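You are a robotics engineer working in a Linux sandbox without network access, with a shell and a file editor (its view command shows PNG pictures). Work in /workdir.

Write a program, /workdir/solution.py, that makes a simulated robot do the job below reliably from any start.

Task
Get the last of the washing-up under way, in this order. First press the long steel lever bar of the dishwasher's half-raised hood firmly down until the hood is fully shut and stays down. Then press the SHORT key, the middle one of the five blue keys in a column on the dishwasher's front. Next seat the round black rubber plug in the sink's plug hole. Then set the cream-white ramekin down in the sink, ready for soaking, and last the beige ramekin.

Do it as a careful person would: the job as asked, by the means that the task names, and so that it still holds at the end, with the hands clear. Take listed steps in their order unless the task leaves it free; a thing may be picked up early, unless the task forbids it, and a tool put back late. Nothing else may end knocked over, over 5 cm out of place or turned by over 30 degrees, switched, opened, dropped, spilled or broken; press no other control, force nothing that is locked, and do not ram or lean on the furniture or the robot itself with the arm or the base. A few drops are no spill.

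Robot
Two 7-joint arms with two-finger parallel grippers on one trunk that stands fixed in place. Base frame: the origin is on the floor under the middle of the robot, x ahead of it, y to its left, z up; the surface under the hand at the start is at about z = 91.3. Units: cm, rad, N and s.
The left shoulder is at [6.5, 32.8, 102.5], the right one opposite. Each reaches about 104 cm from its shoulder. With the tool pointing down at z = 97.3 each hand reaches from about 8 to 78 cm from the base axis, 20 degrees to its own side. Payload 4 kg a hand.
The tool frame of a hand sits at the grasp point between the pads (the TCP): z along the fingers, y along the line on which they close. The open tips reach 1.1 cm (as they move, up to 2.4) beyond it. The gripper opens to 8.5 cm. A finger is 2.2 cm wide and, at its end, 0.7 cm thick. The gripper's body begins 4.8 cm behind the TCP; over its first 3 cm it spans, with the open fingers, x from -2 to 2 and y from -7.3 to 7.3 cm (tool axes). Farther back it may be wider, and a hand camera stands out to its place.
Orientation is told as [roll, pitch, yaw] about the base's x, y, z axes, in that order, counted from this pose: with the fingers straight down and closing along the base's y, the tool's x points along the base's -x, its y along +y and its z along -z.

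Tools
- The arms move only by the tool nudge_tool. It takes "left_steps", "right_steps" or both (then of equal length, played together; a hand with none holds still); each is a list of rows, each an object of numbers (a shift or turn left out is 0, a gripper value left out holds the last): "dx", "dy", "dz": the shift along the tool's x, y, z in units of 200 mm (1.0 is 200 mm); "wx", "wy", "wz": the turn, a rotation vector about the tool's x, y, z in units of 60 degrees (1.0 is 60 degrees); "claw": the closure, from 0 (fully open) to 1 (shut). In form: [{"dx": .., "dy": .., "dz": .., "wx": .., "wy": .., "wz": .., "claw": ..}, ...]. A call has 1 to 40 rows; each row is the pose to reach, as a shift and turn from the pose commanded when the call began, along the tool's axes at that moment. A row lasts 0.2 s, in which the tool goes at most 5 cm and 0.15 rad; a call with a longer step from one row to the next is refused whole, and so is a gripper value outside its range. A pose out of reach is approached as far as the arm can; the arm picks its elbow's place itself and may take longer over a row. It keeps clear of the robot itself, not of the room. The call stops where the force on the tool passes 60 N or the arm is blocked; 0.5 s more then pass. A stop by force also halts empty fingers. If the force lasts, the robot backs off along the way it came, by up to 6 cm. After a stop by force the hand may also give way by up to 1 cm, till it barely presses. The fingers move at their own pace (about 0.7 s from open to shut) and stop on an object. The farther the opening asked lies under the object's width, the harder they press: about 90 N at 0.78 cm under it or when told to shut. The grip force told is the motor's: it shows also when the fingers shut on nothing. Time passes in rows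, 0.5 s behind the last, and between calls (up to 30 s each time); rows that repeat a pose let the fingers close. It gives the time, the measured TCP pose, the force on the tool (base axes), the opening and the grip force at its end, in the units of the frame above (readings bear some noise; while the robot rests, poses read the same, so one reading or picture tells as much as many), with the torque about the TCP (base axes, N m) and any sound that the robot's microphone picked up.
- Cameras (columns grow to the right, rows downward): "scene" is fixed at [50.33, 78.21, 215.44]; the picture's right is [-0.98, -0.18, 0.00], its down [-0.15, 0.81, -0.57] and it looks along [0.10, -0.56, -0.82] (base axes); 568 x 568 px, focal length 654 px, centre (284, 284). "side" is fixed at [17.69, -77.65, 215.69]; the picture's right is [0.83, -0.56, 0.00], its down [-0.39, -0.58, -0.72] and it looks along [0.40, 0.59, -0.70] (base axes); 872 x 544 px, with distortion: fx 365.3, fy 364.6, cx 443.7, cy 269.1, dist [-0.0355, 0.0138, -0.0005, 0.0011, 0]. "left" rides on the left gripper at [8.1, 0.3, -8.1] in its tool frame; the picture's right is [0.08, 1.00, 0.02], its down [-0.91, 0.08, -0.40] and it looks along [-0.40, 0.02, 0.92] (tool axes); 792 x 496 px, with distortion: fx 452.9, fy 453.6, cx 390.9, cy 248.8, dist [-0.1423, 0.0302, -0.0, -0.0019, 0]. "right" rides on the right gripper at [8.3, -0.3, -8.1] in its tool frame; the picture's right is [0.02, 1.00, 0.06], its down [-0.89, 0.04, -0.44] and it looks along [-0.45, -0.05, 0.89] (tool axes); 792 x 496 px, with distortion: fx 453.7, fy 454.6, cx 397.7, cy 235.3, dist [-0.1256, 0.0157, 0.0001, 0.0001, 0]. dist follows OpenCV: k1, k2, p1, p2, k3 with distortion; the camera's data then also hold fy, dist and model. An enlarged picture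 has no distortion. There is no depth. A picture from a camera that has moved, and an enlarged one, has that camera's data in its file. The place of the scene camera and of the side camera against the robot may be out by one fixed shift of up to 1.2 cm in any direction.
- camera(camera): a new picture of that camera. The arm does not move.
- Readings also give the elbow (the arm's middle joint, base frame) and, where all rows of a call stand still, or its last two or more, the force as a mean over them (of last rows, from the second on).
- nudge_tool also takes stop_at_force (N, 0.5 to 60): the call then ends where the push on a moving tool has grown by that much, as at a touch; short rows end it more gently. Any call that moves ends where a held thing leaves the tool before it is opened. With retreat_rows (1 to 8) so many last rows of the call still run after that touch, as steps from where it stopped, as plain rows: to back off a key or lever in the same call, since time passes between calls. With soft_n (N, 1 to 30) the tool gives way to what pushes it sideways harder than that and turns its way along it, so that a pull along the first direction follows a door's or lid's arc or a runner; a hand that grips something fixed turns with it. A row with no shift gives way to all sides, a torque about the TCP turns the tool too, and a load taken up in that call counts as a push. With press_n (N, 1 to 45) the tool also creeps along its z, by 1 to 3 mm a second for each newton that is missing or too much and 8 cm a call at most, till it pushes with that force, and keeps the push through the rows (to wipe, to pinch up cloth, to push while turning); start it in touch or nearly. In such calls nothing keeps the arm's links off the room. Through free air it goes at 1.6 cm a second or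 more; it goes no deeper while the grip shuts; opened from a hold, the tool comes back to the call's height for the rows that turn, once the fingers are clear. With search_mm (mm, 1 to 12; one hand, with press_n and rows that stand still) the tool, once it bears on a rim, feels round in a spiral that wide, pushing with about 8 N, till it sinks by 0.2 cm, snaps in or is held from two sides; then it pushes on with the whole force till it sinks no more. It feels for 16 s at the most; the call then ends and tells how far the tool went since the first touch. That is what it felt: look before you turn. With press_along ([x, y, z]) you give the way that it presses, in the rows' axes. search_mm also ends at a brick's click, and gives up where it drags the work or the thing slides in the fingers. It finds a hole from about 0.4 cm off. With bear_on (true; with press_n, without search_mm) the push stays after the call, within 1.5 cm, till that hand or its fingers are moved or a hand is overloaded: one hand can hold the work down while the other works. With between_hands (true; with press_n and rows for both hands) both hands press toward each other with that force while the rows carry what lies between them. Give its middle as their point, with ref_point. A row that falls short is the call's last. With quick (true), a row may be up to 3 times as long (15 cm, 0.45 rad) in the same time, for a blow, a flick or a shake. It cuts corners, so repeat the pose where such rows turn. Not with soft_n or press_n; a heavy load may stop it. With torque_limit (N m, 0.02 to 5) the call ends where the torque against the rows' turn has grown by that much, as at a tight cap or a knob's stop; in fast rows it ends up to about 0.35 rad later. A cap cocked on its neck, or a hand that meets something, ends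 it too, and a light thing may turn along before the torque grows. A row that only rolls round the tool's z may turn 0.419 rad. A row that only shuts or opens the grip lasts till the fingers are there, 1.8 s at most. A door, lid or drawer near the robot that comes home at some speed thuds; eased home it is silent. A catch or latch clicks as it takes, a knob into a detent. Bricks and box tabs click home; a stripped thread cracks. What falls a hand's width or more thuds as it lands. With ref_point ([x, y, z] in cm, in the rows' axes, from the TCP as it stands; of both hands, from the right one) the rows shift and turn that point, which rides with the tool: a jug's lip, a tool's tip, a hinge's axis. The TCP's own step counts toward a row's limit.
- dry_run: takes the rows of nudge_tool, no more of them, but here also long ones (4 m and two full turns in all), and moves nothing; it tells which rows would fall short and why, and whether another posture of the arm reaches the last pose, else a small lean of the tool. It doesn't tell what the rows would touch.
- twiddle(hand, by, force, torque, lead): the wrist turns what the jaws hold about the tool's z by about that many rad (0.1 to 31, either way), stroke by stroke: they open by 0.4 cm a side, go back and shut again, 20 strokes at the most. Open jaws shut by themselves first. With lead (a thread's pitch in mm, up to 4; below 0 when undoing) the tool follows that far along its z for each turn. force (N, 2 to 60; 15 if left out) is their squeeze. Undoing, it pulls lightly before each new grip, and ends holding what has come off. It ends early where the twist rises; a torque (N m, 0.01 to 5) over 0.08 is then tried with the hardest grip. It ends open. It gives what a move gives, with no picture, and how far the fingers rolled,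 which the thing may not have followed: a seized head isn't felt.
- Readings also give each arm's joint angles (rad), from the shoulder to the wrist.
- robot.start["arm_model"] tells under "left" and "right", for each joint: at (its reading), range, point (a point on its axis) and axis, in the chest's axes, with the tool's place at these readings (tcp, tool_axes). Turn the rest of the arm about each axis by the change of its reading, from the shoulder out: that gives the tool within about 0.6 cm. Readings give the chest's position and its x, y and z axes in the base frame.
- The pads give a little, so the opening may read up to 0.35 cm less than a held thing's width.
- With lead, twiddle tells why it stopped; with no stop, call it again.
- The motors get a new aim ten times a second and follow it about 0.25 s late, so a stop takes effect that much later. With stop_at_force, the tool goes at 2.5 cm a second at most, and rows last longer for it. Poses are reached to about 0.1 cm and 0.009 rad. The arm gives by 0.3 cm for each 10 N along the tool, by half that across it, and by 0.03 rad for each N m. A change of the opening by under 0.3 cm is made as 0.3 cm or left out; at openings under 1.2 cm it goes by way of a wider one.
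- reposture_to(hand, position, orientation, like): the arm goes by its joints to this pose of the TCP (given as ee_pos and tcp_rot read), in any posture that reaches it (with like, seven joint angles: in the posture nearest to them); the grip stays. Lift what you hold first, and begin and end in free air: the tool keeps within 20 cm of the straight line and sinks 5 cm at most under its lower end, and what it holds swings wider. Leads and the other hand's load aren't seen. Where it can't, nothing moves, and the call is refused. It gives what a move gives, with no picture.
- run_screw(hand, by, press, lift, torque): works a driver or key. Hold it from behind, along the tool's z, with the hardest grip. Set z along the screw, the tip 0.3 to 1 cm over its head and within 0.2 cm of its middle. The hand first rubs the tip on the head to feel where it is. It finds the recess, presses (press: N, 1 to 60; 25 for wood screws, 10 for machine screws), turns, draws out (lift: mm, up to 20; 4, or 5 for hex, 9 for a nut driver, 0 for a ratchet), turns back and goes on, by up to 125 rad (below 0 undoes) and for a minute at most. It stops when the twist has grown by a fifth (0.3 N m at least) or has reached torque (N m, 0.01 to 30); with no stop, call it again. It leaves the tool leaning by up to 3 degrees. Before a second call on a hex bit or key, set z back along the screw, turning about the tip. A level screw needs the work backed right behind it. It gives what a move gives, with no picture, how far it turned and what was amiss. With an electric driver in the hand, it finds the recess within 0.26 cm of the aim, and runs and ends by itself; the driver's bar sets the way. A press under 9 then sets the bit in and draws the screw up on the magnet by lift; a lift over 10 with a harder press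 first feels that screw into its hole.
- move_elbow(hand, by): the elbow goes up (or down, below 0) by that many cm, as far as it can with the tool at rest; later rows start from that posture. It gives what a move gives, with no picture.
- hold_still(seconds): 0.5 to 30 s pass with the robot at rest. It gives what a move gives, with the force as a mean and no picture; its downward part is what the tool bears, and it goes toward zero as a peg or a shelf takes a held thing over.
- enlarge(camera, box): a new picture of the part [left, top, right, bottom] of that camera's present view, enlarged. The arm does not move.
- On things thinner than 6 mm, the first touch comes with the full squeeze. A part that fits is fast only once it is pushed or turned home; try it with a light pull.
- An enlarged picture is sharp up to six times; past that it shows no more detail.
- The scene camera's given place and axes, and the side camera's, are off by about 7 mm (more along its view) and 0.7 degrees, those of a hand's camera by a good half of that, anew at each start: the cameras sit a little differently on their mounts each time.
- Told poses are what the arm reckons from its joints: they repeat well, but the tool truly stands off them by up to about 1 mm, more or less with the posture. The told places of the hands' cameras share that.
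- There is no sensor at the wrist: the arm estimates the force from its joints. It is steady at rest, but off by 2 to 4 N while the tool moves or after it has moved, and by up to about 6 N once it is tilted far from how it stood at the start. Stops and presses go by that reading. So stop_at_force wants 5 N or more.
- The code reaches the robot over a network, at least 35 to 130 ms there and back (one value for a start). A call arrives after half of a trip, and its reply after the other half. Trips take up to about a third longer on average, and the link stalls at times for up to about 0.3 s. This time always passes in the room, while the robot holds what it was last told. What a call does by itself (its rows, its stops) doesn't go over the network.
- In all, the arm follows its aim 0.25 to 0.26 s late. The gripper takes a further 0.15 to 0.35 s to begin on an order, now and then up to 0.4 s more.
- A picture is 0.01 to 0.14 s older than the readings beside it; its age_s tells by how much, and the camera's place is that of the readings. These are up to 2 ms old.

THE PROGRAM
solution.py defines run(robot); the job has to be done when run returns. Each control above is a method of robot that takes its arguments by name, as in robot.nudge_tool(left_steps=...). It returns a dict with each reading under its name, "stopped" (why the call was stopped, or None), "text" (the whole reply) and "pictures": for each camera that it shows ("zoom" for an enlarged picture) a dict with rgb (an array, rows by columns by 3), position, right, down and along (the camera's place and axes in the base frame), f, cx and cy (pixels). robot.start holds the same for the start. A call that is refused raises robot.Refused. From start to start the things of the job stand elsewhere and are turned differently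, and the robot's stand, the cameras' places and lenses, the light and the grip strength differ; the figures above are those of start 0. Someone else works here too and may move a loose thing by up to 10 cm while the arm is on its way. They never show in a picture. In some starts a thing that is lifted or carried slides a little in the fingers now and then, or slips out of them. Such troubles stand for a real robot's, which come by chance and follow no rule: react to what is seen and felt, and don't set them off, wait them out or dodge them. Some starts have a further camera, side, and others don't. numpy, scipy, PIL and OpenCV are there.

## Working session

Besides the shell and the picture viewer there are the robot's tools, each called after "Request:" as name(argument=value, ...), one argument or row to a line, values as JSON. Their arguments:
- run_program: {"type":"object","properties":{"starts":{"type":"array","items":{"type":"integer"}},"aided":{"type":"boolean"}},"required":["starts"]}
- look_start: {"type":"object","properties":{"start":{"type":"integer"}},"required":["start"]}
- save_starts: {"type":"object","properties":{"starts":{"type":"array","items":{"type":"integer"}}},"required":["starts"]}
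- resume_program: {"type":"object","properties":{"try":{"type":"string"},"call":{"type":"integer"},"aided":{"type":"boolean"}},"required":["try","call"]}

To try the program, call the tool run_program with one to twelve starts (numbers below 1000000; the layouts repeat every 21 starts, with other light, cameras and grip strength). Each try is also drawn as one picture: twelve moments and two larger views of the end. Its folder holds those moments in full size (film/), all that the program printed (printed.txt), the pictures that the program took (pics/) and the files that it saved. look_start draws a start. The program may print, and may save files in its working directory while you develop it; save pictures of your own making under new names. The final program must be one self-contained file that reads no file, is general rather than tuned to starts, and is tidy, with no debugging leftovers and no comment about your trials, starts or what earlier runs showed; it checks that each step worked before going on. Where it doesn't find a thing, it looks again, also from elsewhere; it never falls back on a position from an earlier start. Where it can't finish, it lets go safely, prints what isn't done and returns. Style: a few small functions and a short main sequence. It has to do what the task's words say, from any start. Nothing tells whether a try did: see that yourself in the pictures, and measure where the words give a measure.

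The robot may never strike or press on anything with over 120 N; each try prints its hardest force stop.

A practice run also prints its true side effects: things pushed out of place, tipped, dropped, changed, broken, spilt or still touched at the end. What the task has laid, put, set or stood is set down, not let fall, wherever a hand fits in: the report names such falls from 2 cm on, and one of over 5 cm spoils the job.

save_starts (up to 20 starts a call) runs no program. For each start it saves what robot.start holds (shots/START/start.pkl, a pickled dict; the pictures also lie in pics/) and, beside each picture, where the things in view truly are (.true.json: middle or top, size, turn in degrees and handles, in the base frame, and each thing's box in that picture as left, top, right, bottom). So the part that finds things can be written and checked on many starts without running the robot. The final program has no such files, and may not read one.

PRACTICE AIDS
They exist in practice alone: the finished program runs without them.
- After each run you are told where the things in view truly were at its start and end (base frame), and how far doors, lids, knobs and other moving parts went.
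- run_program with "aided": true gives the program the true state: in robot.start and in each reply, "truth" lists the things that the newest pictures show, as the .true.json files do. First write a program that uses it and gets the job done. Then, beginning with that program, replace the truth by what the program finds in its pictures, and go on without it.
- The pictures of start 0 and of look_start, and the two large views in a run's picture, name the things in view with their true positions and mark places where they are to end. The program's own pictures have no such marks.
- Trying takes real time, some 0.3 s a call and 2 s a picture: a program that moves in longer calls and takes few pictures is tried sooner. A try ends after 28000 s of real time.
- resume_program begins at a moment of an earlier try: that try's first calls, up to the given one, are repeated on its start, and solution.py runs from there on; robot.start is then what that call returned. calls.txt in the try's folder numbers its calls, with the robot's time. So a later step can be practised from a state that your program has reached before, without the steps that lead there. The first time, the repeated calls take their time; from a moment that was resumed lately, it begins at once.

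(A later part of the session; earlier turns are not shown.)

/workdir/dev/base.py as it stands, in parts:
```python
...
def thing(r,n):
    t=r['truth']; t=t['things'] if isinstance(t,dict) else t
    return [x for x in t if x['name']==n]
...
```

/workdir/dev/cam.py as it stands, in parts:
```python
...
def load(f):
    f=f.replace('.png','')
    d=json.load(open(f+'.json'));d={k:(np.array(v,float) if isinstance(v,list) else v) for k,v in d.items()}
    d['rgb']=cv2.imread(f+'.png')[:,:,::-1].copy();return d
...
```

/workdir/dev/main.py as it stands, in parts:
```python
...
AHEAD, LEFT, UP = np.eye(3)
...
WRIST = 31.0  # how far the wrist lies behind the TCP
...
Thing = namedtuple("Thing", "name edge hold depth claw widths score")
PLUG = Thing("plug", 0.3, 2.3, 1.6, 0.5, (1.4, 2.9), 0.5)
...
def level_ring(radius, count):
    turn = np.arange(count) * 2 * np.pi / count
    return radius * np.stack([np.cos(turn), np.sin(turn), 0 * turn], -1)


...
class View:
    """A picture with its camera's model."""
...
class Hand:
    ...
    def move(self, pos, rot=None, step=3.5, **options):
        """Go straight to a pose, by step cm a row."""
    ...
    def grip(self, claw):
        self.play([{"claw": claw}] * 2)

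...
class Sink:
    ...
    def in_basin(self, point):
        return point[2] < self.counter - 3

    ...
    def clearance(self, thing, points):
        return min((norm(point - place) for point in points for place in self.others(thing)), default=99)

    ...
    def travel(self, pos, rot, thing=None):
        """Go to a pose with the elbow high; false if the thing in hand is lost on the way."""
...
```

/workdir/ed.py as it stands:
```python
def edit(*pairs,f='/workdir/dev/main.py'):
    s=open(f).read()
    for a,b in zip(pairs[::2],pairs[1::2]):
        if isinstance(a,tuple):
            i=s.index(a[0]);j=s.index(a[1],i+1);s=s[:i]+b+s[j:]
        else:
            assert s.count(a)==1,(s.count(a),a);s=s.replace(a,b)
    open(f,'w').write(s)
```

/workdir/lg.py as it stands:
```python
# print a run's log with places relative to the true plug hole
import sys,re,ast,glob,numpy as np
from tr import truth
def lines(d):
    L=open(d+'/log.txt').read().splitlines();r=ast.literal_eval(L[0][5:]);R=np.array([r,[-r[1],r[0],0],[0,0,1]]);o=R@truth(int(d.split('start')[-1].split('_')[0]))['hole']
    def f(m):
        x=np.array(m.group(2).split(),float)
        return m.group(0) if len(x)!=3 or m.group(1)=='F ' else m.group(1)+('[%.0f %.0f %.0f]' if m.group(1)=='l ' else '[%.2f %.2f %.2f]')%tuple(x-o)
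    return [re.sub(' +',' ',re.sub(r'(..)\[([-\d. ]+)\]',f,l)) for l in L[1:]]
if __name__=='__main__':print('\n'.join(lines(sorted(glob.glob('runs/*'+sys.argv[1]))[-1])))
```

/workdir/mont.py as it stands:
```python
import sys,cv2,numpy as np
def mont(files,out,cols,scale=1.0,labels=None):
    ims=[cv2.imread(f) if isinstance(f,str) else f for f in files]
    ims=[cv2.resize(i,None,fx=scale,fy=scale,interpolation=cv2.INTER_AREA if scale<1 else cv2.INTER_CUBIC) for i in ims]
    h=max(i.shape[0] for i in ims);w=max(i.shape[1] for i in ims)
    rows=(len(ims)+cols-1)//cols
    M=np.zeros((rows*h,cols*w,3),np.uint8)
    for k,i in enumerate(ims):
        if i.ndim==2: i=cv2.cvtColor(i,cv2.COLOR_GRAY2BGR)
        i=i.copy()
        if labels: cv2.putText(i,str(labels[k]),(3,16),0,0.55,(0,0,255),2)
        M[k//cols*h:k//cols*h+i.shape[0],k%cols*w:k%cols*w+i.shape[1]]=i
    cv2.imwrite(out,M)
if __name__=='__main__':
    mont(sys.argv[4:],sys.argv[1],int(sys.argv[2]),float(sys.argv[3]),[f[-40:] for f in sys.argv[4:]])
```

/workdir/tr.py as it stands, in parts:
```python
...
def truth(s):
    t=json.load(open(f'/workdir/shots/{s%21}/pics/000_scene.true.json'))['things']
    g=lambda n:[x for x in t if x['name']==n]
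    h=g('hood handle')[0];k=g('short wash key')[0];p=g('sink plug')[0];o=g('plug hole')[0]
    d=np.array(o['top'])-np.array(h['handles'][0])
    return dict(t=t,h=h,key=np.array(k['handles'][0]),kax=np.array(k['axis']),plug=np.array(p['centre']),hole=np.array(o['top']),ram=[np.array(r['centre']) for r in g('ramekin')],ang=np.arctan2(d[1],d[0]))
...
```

View /workdir/v/a.png

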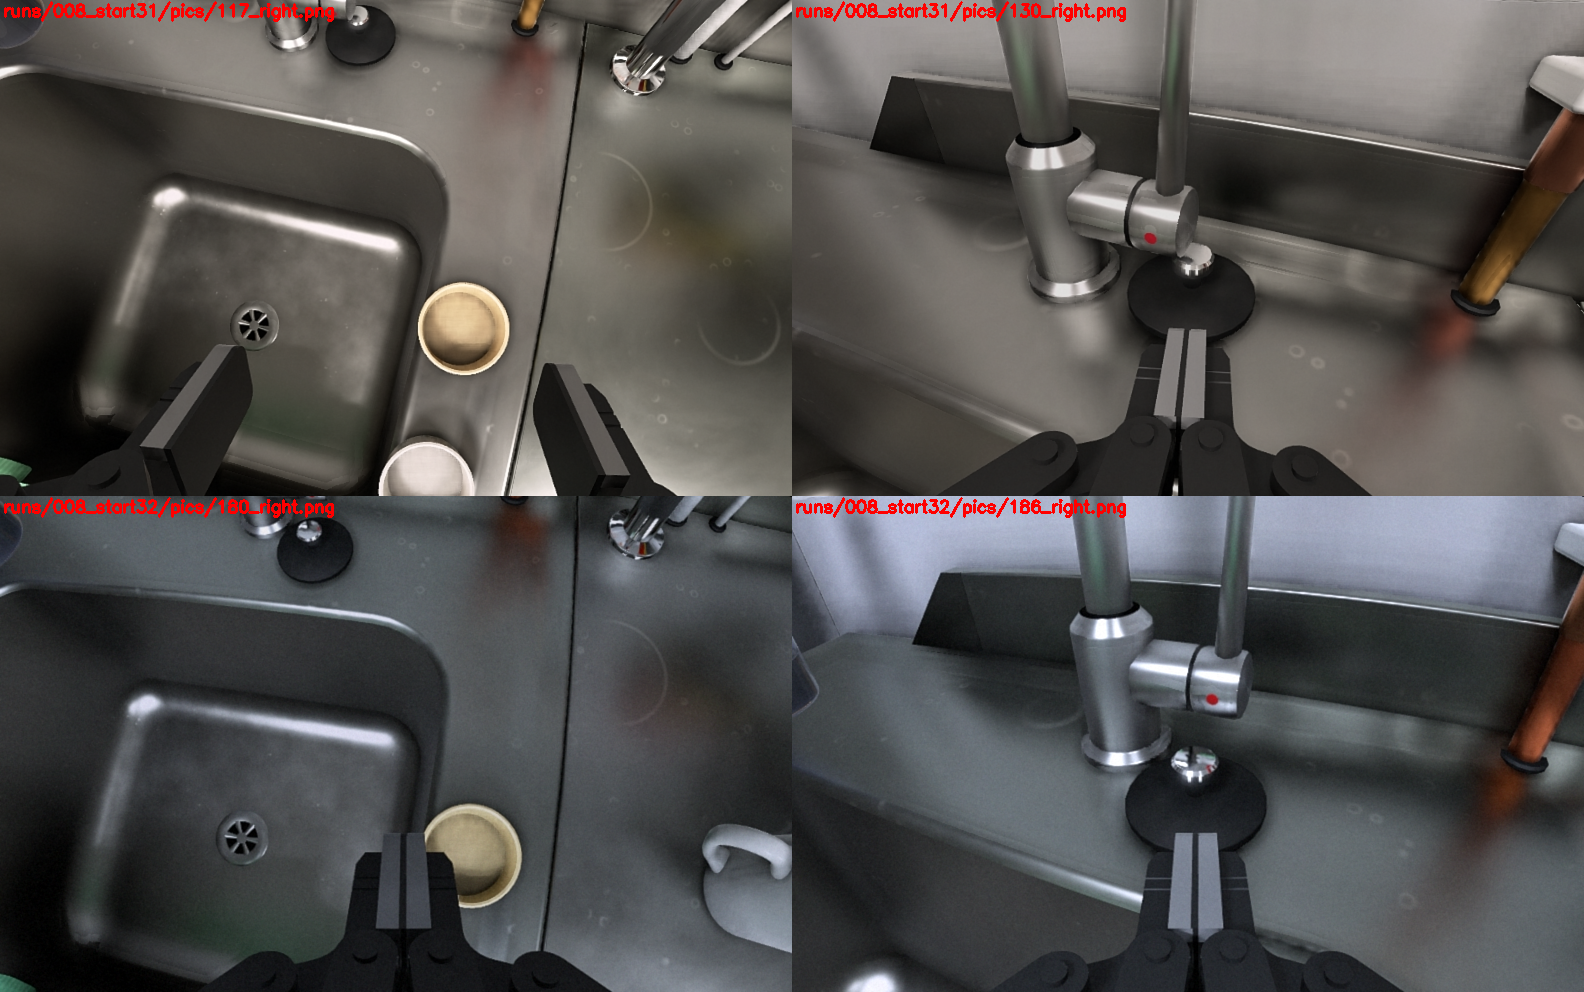

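```bash
cd /workdir && for s in 34 36; do echo == $s; python3 lg.py 008_start$s | sed 's/ q .* el/ el/' | sed -n '/counter_things/,$p' | grep '>>\|colour\|STOP' | cut -c1-150 | head -60; done; ls runs/008_start34/pics | grep png | tr '\n' ' '; echo; ls runs/008_start36/pics | grep png | tr '\n' ' '
```

```text
== 34
>> counter_things -> (91.38, {'cream-white ramekin': '[-15.63 -28.13 28.78]', 'beige ramekin': '[-2.65 -28.31 28.78]'})
 colour beige ramekin False [-3.09 -28.76 29.08] r3.7 in 99 out 63 med 68 r/b 1.55
>> round_things -> (beige ramekin 0.91 [-3.09 -28.76 29.08] r3.7)
 colour cream-white ramekin True [-0.37 0.21 0.03] r3.3 in 76 out 70 med 68 r/b 0.96
 colour cream-white ramekin True [17.44 21.92 0.03] r2.9 in 139 out 67 med 68 r/b 0.93
>> round_things -> (cream-white ramekin 0.68 [-0.37 0.21 0.03] r3.3)
 colour plug False [31.75 -27.59 29.08] r3.7 in 24 out 74 med 67 r/b 1.01
>> round_things -> (plug 0.88 [31.75 -27.59 29.08] r3.7)
>> search plug -> [31.75 -27.59 28.78]
104 nudge_ r 181.6 [25.30 -18.08 31.55] F [-1. 1. -0.] w 0.0 el [-16 -29 72] STOP row 19 (right hand): the force on the tool changed by as much as was
 colour None False [41.99 -35.11 29.31] r2.9 in 80 out 40 med 56 r/b 0.99
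 colour plug False [31.59 -27.51 29.31] r3.6 in 16 out 68 med 56 r/b 1.02
>> round_things -> (plug 0.65 [31.59 -27.51 29.31] r3.6)
>> hover plug -> (-11.77, 58.00)
>> take plug -> True
>> goal plug -> ([25.02 -22.05 29.01], -11.77)
115 nudge_ r 203.4 [23.74 -21.77 32.10] F [0. 0. 0.] w 1.92 el [-16 -30 72] STOP row 16 (right hand): the force on the tool changed by as much as was 
>> set_down plug -> True
 colour plug False [25.18 -22.21 29.31] r3.7 in 32 out 76 med 67 r/b 0.95
>> round_things -> (plug 0.90 [25.18 -22.21 29.31] r3.7)
>> hover plug -> (12, 32.00)
>> take plug -> True
>> goal plug -> ([0.02 -0.05 -0.27], 70)
131 nudge_ r 240.9 [-0.25 -0.75 4.06] F [ 1. 1. -0.] w 2.0 el [-6 -24 60] STOP row 23 (right hand): the force on the tool changed by as much as was as
132 nudge_ r 244.8 [-0.20 -0.75 3.90] F [-1. 2. -1.] w 2.0 el [-6 -25 60] STOP row 16 (right hand): the force on the tool changed by as much as was as
>> set_down plug -> True
 colour plug True [0.26 0.19 0.03] r3.6 in 14 out 78 med 52 r/b 1.00
>> round_things -> (plug 0.89 [0.26 0.19 0.03] r3.6)
>> hover plug -> (70, 25)
 colour cream-white ramekin False [-15.47 -28.05 32.01] r3.3 in 114 out 85 med 76 r/b 1.08
>> round_things -> (cream-white ramekin 0.90 [-15.47 -28.05 32.01] r3.3)
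>> hover cream-white ramekin -> (12, 0.00)
>> take cream-white ramekin -> True
>> goal cream-white ramekin -> ([-2.96 -11.16 -0.27], 20)
153 nudge_ r 285.5 [-2.94 -11.18 2.60] F [ 1. 1. -1.] w 6.96 el [-9 -18 63] STOP row 25 (right hand): the force on the tool changed by as much as was 
>> set_down cream-white ramekin -> True
 colour cream-white ramekin True [-3.20 -11.40 2.73] r3.5 in 54 out 49 med 37 r/b 1.06
>> round_things -> (cream-white ramekin 0.83 [-3.20 -11.40 2.73] r3.5)
>> hover cream-white ramekin -> (40, 5)
 colour beige ramekin False [-2.41 -28.31 32.01] r3.3 in 93 out 62 med 65 r/b 1.70
>> round_things -> (beige ramekin 0.91 [-2.41 -28.31 32.01] r3.3)
>> hover beige ramekin -> (12, 6.95)
>> take beige ramekin -> True
>> goal beige ramekin -> ([-11.48 -0.05 -0.27], 80)
174 nudge_ r 322.9 [-11.49 0.03 2.63] F [ 2. 1. -1.] w 6.88 el [-13 -10 64] STOP row 24 (right hand): the force on the tool changed by as much as was 
>> set_down beige ramekin -> True
 colour cream-white ramekin True [-4.44 -9.89 2.73] r3.0 in 40 out 63 med 44 r/b 1.07
 colour beige ramekin True [-11.56 -0.29 2.73] r2.9 in 33 out 38 med 44 r/b 1.46
 colour plug True [-1.08 0.11 2.73] r3.3 in 15 out 85 med 44 r/b 0.99
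>> round_things -> (plug 0.92 [-1.08 0.11 2.73] r3.3, beige ramekin 0.85 [-11.56 -0.29 2.73] r2.9)
>> round_things -> ()
 colour cream-white ramekin True [-2.97 -11.36 2.73] r3.3 in 86 out 63 med 67 r/b 1.00
 colour plug True [0.28 -0.70 2.73] r3.4 in 25 out 79 med 67 r/b 0.97
 colour cream-white ramekin True [16.40 19.58 2.73] r2.9 in 127 out 64 med 67 r/b 0.93
>> round_things -> (plug 0.85 [0.28 -0.70 2.73] r3.4, cream-white ramekin 0.82 [-2.97 -11.36 2.73] r3.3)
>> round_things -> ()
 colour cream-white ramekin True [16.40 19.58 2.73] r2.9 in 120 out 61 med 65 r/b 0.97
>> round_things -> ()
>> round_things -> ()
 colour cream-white ramekin True [-2.97 -11.49 2.73] r3.3 in 89 out 73 med 81 r/b 1.03
== 36
>> counter_things -> (91.42, {'cream-white ramekin': '[-22.66 -27.47 28.72]', 'plug': '[12.20 -28.08 28.72]', 'beige ramekin': '[-1.97 -28.23 28.72]'}
94 nudge_ r 170.3 [24.84 -22.02 36.26] F [-0. -0. 1.] w 0.0 el [-19 -36 71] STOP row 2 (right hand): the held thing left the tool; the commanded pose 
96 nudge_ r 176.5 [24.83 -21.98 31.51] F [0. 1. 1.] w 0.0 el [-17 -35 70] STOP row 18 (right hand): the force on the tool changed by as much as was as
 colour plug False [12.28 -28.16 29.27] r3.6 in 49 out 106 med 86 r/b 0.96
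>> round_things -> (plug 0.68 [12.28 -28.16 29.27] r3.6)
>> hover plug -> (12, 25.81)
>> take plug -> True
>> goal plug -> ([0.02 0.05 -0.18], 70)
111 nudge_ r 207.5 [-0.15 -0.63 4.01] F [-1. -0. -2.] w 2.03 el [-13 -27 59] STOP row 25 (right hand): the force on the tool changed by as much as was
>> set_down plug -> True
 colour plug True [0.26 0.21 0.12] r3.6 in 14 out 94 med 66 r/b 0.98
>> round_things -> (plug 0.91 [0.26 0.21 0.12] r3.6)
>> hover plug -> (70, 25)
 colour cream-white ramekin False [-22.66 -27.47 31.97] r3.2 in 124 out 155 med 97 r/b 1.12
>> round_things -> (cream-white ramekin 0.83 [-22.66 -27.47 31.97] r3.2)
>> hover cream-white ramekin -> (12, 0.00)
>> take cream-white ramekin -> True
>> goal cream-white ramekin -> ([-2.96 -11.06 -0.18], 20)
133 nudge_ r 249.2 [-2.93 -11.02 2.53] F [-1. -1. 0.] w 6.8 el [-19 -20 59] STOP row 26 (right hand): the force on the tool changed by as much as was 
>> set_down cream-white ramekin -> True
 colour cream-white ramekin True [-2.56 -10.82 2.82] r2.9 in 44 out 72 med 56 r/b 1.03
>> round_things -> (cream-white ramekin 0.84 [-2.56 -10.82 2.82] r2.9)
 colour beige ramekin False [-1.92 -28.14 31.97] r3.3 in 127 out 77 med 93 r/b 1.49
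>> round_things -> (beige ramekin 0.89 [-1.92 -28.14 31.97] r3.3)
 colour cream-white ramekin True [-2.84 -11.52 2.82] r2.9 in 75 out 81 med 93 r/b 1.05
 colour plug True [0.28 -0.73 2.82] r3.5 in 23 out 93 med 93 r/b 0.95
 colour cream-white ramekin True [-16.62 19.55 2.82] r3.1 in 76 out 41 med 93 r/b 1.04
 colour cream-white ramekin True [17.05 19.81 2.82] r2.9 in 168 out 80 med 93 r/b 0.97
>> round_things -> (cream-white ramekin 0.79 [-2.84 -11.52 2.82] r2.9, plug 0.59 [0.28 -0.73 2.82] r3.5)
>> round_things -> ()
 colour cream-white ramekin True [16.53 19.55 2.82] r2.9 in 138 out 74 med 84 r/b 1.01
>> round_things -> ()
 colour beige ramekin False [-2.05 -28.14 31.97] r3.5 in 145 out 91 med 104 r/b 1.60
>> round_things -> (beige ramekin 0.91 [-2.05 -28.14 31.97] r3.5)
 colour cream-white ramekin True [-2.97 -11.39 2.82] r3.3 in 71 out 74 med 104 r/b 1.08
 colour plug True [-0.11 -0.73 2.82] r3.4 in 16 out 81 med 104 r/b 1.01
>> round_things -> (plug 0.93 [-0.11 -0.73 2.82] r3.4, cream-white ramekin 0.67 [-2.97 -11.39 2.82] r3.3)
>> search cream-white ramekin -> [-2.97 -11.39 -0.18]
 colour cream-white ramekin True [-2.41 -11.39 2.82] r2.9 in 61 out 78 med 58 r/b 0.98
 colour plug True [0.71 -1.39 2.82] r3.2 in 20 out 79 med 58 r/b 0.92
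>> round_things -> (plug 0.90 [0.71 -1.39 2.82] r3.2, cream-white ramekin 0.82 [-2.41 -11.39 2.82] r2.9)
 colour beige ramekin False [-1.79 -28.14 31.97] r3.3 in 136 out 80 med 96 r/b 1.49
>> round_things -> (beige ramekin 0.88 [-1.79 -28.14 31.97] r3.3)
 colour cream-white ramekin True [-2.71 -11.52 2.82] r3.0 in 79 out 88 med 96 r/b 1.04
 colour plug True [0.15 -0.60 2.82] r3.6 in 25 out 95 med 96 r/b 0.95
 colour cream-white ramekin True [-16.75 19.68 2.82] r2.9 in 83 out 48 med 96 r/b 1.04
 colour cream-white ramekin True [17.05 19.81 2.82] r2.9 in 171 out 81 med 96 r/b 0.97
>> round_things -> (cream-white ramekin 0.76 [-2.71 -11.52 2.82] r3.0, plug 0.57 [0.15 -0.60 2.82] r3.6)
>> round_things -> ()
 colour cream-white ramekin True [16.66 19.68 2.82] r2.9 in 145 out 80 med 87 r/b 1.01
>> round_things -> ()
 colour beige ramekin False [-2.18 -28.14 31.97] r3.5 in 139 out 91 med 103 r/b 1.56
>> round_things -> (beige ramekin 0.90 [-2.18 -28.14 31.97] r3.5)
 colour cream-white ramekin True [-2.84 -11.52 2.82] r3.2 in 74 out 75 med 103 r/b 1.07
 colour plug True [-0.11 -0.73 2.82] r3.4 in 15 out 81 med 103 r/b 1.04
>> round_things -> (plug 0.94 [-0.11 -0.73 2.82] r3.4, cream-white ramekin 0.65 [-2.84 -11.52 2.82] r3.2)
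>> search cream-white ramekin -> [-2.84 -11.52 -0.18]
 colour cream-white ramekin True [-2.36 -11.44 2.82] r2.9 in 64 out 74 med 57 r/b 0.97
 colour plug True [0.68 -1.36 2.82] r3.2 in 19 out 78 med 57 r/b 0.97
>> round_things -> (plug 0.91 [0.68 -1.36 2.82] r3.2, cream-white ramekin 0.81 [-2.36 -11.44 2.82] r2.9)
000_left.png 000_right.png 000_scene.png 000_side.png 006_left.png 009_left.png 013_left.png 017_left.png 021_left.png 024_left.png 028_left.png 033_left.png 036_left.png 040_left.png 060_left.png 063_left.png 077_right.png 081_right.png 084_right.png 088_right.png 091_right.png 095_right.png 100_right.png 103_right.png 106_right.png 110_right.png 117_right.png 121_right.png 133_right.png 148_right.png 167_right.png 174_right.png 191_right.png 197_right.png 218_right.png 225_right.png 229_right.png 233_right.png 240_right.png 246_right.png 251_right.png 255_right.png 261_right.png 268_right.png 272_right.png 276_right.png 283_right.png 289_right.png 293_right.png 298_right.png 304_right.png 311_right.png 315_right.png 319_right.png 325_right.png 
000_left.png 000_right.png 000_scene.png 000_side.png 006_left.png 009_left.png 013_left.png 017_left.png 021_left.png 024_left.png 028_left.png 033_left.png 036_left.png 040_left.png 060_left.png 063_left.png 077_right.png 080_right.png 084_right.png 087_right.png 091_right.png 094_right.png 099_right.png 102_right.png 106_right.png 109_right.png 124_right.png 143_right.png 150_right.png 167_right.png 173_right.png 178_right.png 182_right.png 189_right.png 195_right.png 199_right.png 204_right.png 210_right.png 217_right.png 221_right.png 225_right.png 230_right.png 234_right.png 
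```

```bash
cd /workdir && python3 mont.py v/a.png 2 1.0 runs/008_start34/pics/{167,191,218,225}_right.png runs/008_start36/pics/{167,189}_right.png; ls runs/008_start34 runs/008_start34/film | head -40; cat runs/008_start34/printed.txt | cut -c1-300 | head
```

```text
runs/008_start34:
calls.txt
film
film.png
log.txt
pics
printed.txt
solution.py

runs/008_start34/film:
00_0s.png
01_27s.png
02_52s.png
03_83s.png
04_107s.png
05_136s.png
06_162s.png
07_205s.png
08_259s.png
09_323s.png
10_407s.png
11_501s.png
Stopped: the beige ramekin could not be placed from close by. Not done: set the beige ramekin in the sink.
```

View /workdir/v/a.png

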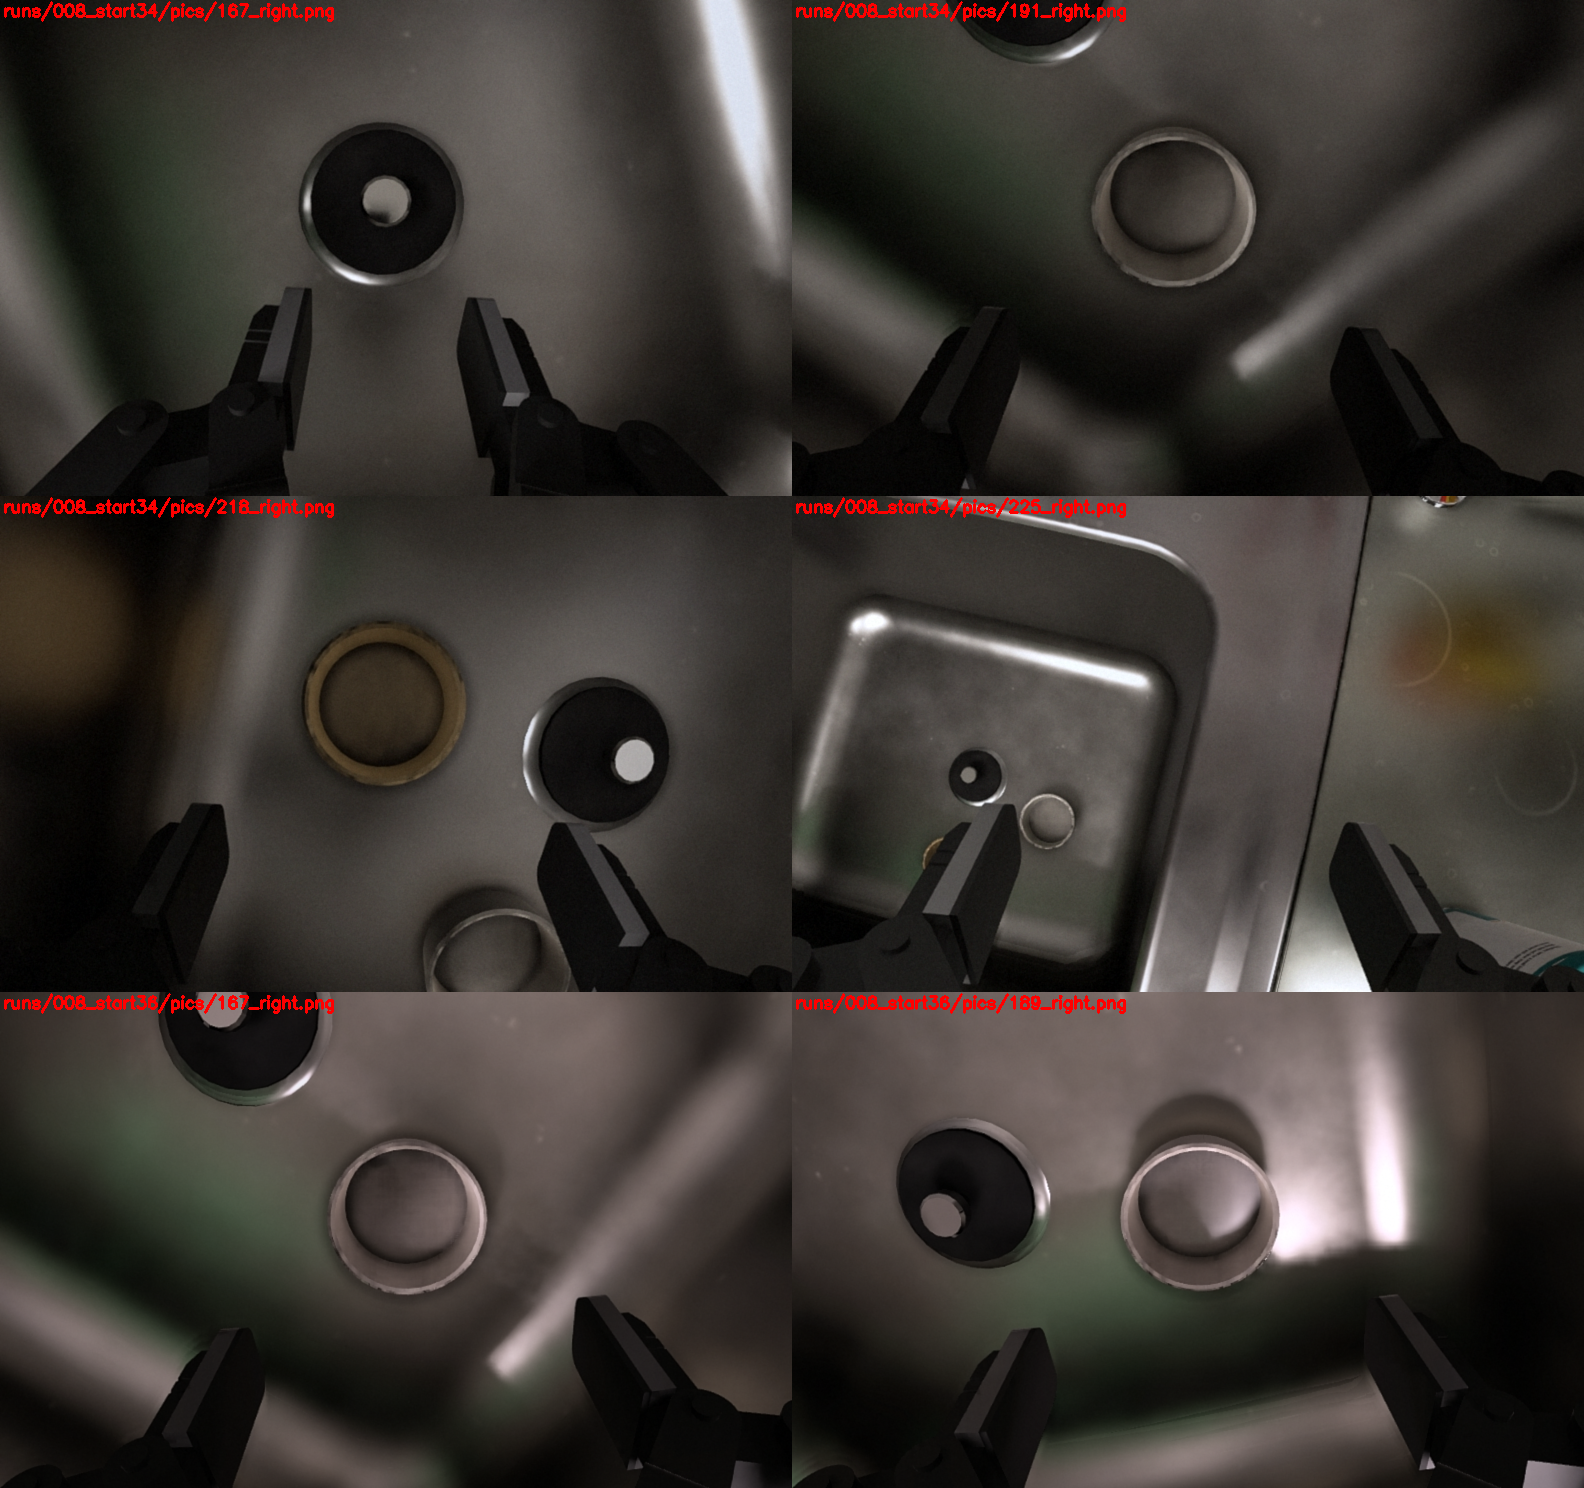

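View /workdir/runs/008_start34/film.png

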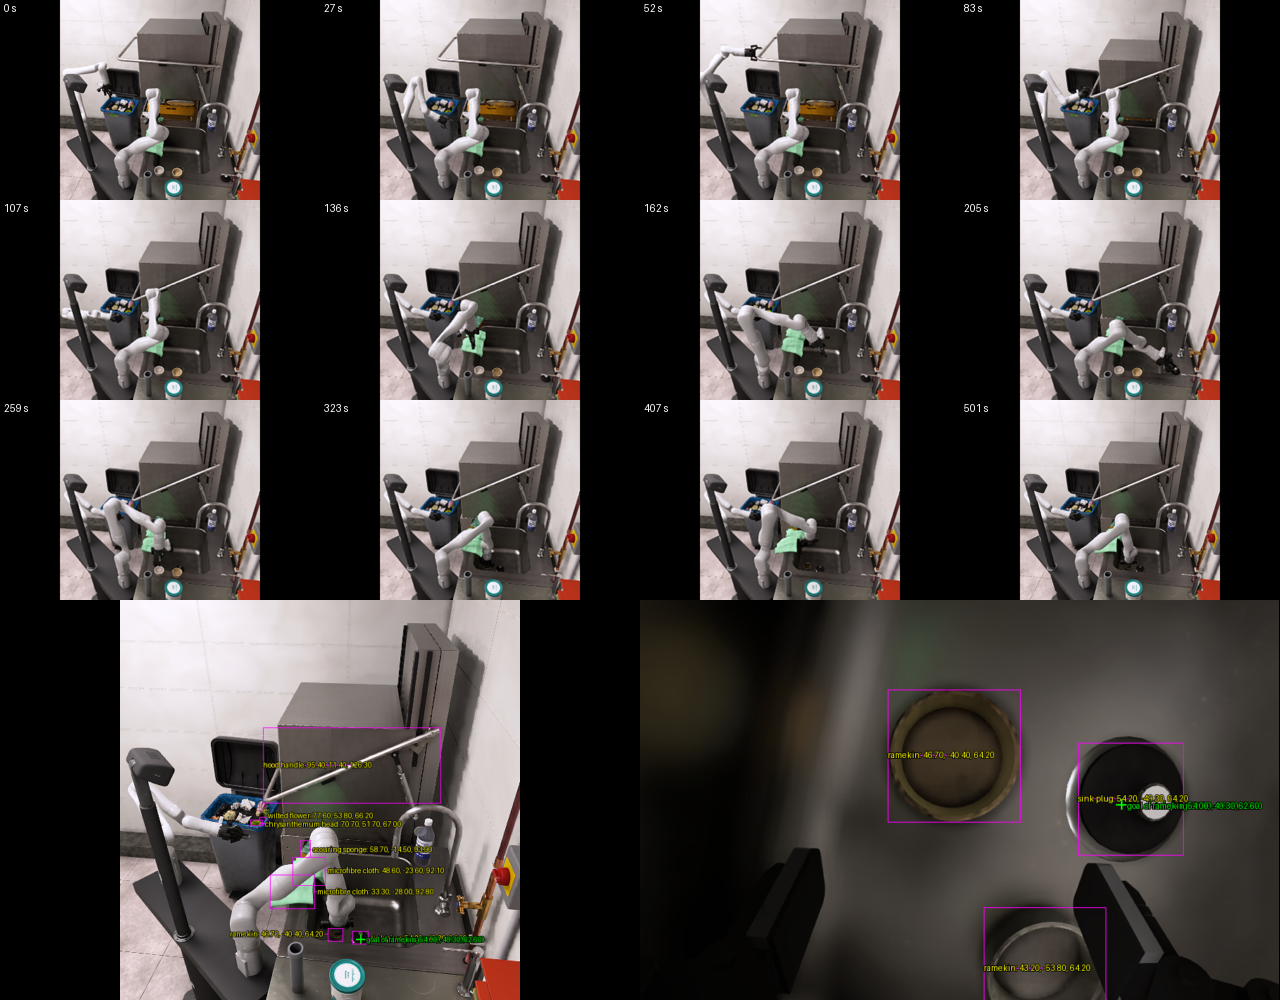

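```bash
cd /workdir && for s in 007_start23 008_start31 008_start32 008_start34 008_start36; do echo == $s; python3 lg.py $s | sed 's/ q .* el/ el/' | grep -B2 -A1 'click' | cut -c1-260 | head -12; done
```

```text
== 007_start23
52 nudge_ l 111.1 [-49.81 41.46 7.11] F [ 2. -3. 3.] w 0.0 el [-111 36 19] {"left joints allow a turn about the tool's z of": '[2.094, -4.887]', 'stops so far': '1'}
53 nudge_ l 113.0 [-48.21 41.33 6.89] F [ 1. -4. 4.] w 0.0 el [-110 36 18] {"left joints allow a turn about the tool's z of": '[1.92, -4.887]', 'stops so far': '1'}
54 nudge_ l 117.2 [-46.76 41.40 6.97] F [-2. -3. 3.] w 0.0 el [-108 36 17] STOP row 18 (left hand): the force on the tool changed by as much as was asked; the {"left joints allow a turn about the tool's z of": '[1.745, -5.061]', 'heard': 'click', 'stops so far
55 nudge_ l 118.5 [-52.68 40.93 7.41] F [ 2. -3. 2.] w 0.0 el [-113 35 20] {"left joints allow a turn about the tool's z of": '[2.443, -4.887]', 'stops so far': '1'}
== 008_start31
53 nudge_ l 109.2 [-49.48 41.68 6.90] F [ 2. -1. -1.] w 0.0 el [-108 38 24] 
54 nudge_ l 110.4 [-47.95 41.61 7.02] F [ 3. -1. -1.] w 0.0 el [-107 38 22] 
55 nudge_ l 114.7 [-46.49 41.68 6.93] F [ 0. -2. -1.] w 0.0 el [-106 38 22] STOP row 19 (left hand): the force on the tool changed by as much as was asked; the {'heard': 'click'}
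56 nudge_ l 116.0 [-52.46 41.15 7.49] F [ 1. -2. -2.] w 0.0 el [-110 37 26] 
== 008_start32
53 nudge_ l 111.2 [-49.56 41.50 6.78] F [-3. -1. -0.] w 0.0 el [-109 39 23] 
54 nudge_ l 112.5 [-48.14 41.51 6.88] F [-3. -1. -0.] w 0.0 el [-108 39 22] 
55 nudge_ l 116.8 [-46.56 41.54 6.85] F [-6. -1. 0.] w 0.0 el [-107 39 20] STOP row 19 (left hand): the force on the tool changed by as much as was asked; the {'heard': 'click'}
56 nudge_ l 118.5 [-52.44 40.95 7.45] F [-3. -1. -1.] w 0.0 el [-112 38 24] 
== 008_start34
53 nudge_ l 110.0 [-49.56 41.51 6.91] F [ 0. -0. -2.] w 0.0 el [-110 44 15] 
54 nudge_ l 111.2 [-48.11 41.63 6.92] F [ 1. -0. -2.] w 0.0 el [-108 47 17] 
55 nudge_ l 115.4 [-46.66 41.56 6.93] F [-2. -1. -2.] w 0.0 el [-103 52 22] STOP row 18 (left hand): the force on the tool changed by as much as was asked; the {'heard': 'click, click'}
56 nudge_ l 116.8 [-52.55 40.97 7.50] F [ 1. -0. -3.] w 0.0 el [-109 50 23] 
== 008_start36
53 nudge_ l 115.6 [-49.36 41.76 6.87] F [1. 0. 1.] w 0.0 el [-105 38 28] 
54 nudge_ l 116.8 [-47.90 41.83 6.91] F [ 0. -0. 1.] w 0.0 el [-104 38 27] 
55 nudge_ l 121.0 [-46.53 41.81 6.86] F [-4. 0. 2.] w 0.0 el [-103 38 26] STOP row 18 (left hand): the force on the tool changed by as much as was asked; the {'heard': 'click'}
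56 nudge_ l 122.5 [-52.41 41.26 7.38] F [4. 1. 0.] w 0.0 el [-108 36 29] 
```

```bash
cd /workdir && cp dev/main.py dev/main_v1.py && cat > e1.py <<'EOF'
from ed import edit
edit(
'''BASIN = np.array([19.0, 22.0])  # half the room that the basin leaves round the plug hole
WRIST_LANE = np.array([-4.0, -12.0])  # from the plug hole: clear of rim, cloth and spout
''','''BASIN = np.array([19.0, 22.0])  # half the room that the basin leaves round the plug hole
WRIST_LANE = np.array([-4.0, -12.0])  # from the plug hole: clear of rim, cloth and spout
SEATS = list(product(range(-6, 11, 2), range(-12, 11, 2), [0]))  # for a ramekin, from the plug hole
''',
'PLUG = Thing("plug", 0.3, 2.3, 1.6, 0.5, (1.4, 2.9), 0.5)','PLUG = Thing("plug", 0.3, 2.3, 1.6, 0.5, (1.4, 2.9), 0.45)',
'''def round_things(view, near, reach, shaded=False):
    """What shows as a circle of a plug's or a ramekin's size on the level of near, clearest first."""''',
'''def round_things(view, near, reach, sizes, shaded=False):
    """What shows as a circle with one of these radii on the level of near, clearest first."""''',
'''    sizes = np.arange(2.9, 4.15, 0.1)
''','',
'''    for sight in round_things(view, near + thing.edge * UP, reach, shaded):
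        if sight.thing is thing and 3.15 < sight.radius < 4.05:''',
'''    for sight in round_things(view, near + thing.edge * UP, reach, np.arange(3.2, 4.0, 0.1), shaded):
        if sight.thing is thing:''',
'round_things(view, near + lift * UP, 33)]','round_things(view, near + lift * UP, 33, np.arange(2.9, 4.15, 0.1))]',
'for force in (12, 12, 12))','for force in (20, 32, 45))',
'''        hand.move(hand.pos + 6 * UP, step=1.5)
''','''        hand.move(hand.pos + 6 * UP, step=1.5)
        hand.grip(0.0)
''',
'''        return norm((offset - WRIST * rot[:, 2])[:2] - WRIST_LANE) + 5 * max(0, beyond.max())
''','''        astray = (offset - WRIST * rot[:, 2])[:2] - WRIST_LANE
        return norm(astray) + 3 * max(0, -astray.min()) + 5 * max(0, beyond.max())
''',
'range(0, 31, 5))','range(-15, 31, 5))',
'''            options = product(self.hole + level_ring(11.5, 24), range(20, 81, 10))
''','''            options = product(self.hole + SEATS, range(20, 81, 10))
''',
'max(0, 13 - self.clearance(thing, [o[0]]))','max(0, 10.5 - self.clearance(thing, [o[0]]))',
('    def route(self','    def travel('),
'''    def way_up(self, pos, rot):
        """The pose, if any is needed, that lifts the hand out of the basin or over what stands on the counter."""
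        if pos[2] > self.counter + 7:
            return []
        over = self.hole[:2] + WRIST_LANE + WRIST * rot[:2, 2] if self.in_basin(pos) else pos[:2]
        return [(np.r_[over, self.counter + 8], rot)]

    def route(self, pos, rot):
        hand = self.hand
        close = norm((pos - hand.pos)[:2]) < 4 and np.trace(hand.rot.T @ rot) > 2.8
        if close or self.in_basin(pos) and self.in_basin(hand.pos):
            return [(pos, rot)]
        return self.way_up(hand.pos, hand.rot) + self.way_up(pos, rot) + [(pos, rot)]

''')
EOF
python3 e1.py && cat dev/main.py dev/harness.py > solution.py && cat > t20.py <<'EOF'
import sys,ast,json,numpy as np
sys.path.insert(0,'dev')
import main as M
from PIL import Image
from tr import truth
np.set_printoptions(precision=2,suppress=True)
def view(run,n):
    d='runs/'+run;r=ast.literal_eval(open(d+'/log.txt').readline()[5:]);R=np.array([r,[-r[1],r[0],0],[0,0,1]])
    p=json.load(open(f'{d}/pics/{n}.json'));p['rgb']=np.array(Image.open(f'{d}/pics/{n}.png').convert('RGB'))
    return M.View(p,R),R@truth(int(run.split('start')[1]))['hole']
if __name__=='__main__':
  M.PLUG=M.PLUG._replace(score=.3)
  for run,n,near in [('008_start31','130_right',(31.3,-13.1,29.2)),('008_start32','186_right',(27.6,-11.7,29.2)),('008_start34','218_right',(-11.5,0,2.8)),('008_start34','191_right',(-3,-11,2.8)),('008_start36','167_right',(-3,-11,2.8)),('008_start36','189_right',(-3,-11,2.8))]:
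    v,o=view(run,n);print(run,n,[(s.thing.name[:5],round(float(s.score),2),s.centre-o,round(float(s.radius),1)) for s in M.round_things(v,o+near,12,np.arange(3.2,4,.1),near[2]<20)])
EOF
python3 t20.py
```

```text
008_start31 130_right [('plug', 0.46, array([ 31.3 , -12.86,  29.2 ]), 3.5), ('plug', 0.38, array([ 43.3 , -12.38,  29.2 ]), 3.2), ('plug', 0.38, array([30.66, -6.3 , 29.2 ]), 3.2), ('plug', 0.3, array([45.54, -1.9 , 29.2 ]), 3.3)]
008_start32 186_right [('plug', 0.46, array([ 27.76, -11.7 ,  29.2 ]), 3.6), ('plug', 0.3, array([34.32,  2.3 , 29.2 ]), 3.9)]
008_start34 218_right [('plug', 0.92, array([-1.1 ,  0.48,  2.8 ]), 3.3), ('beige', 0.81, array([-11.26,   0.08,   2.8 ]), 3.8)]
008_start34 191_right [('cream', 0.84, array([ -2.84, -11.4 ,   2.8 ]), 3.5), ('plug', 0.35, array([-10.2 , -15.56,   2.8 ]), 3.7)]
008_start36 167_right [('cream', 0.83, array([ -3.16, -10.84,   2.8 ]), 3.4)]
008_start36 189_right [('plug', 0.89, array([ 0.76, -1.32,  2.8 ]), 3.2), ('cream', 0.81, array([ -2.84, -10.76,   2.8 ]), 3.3)]
```

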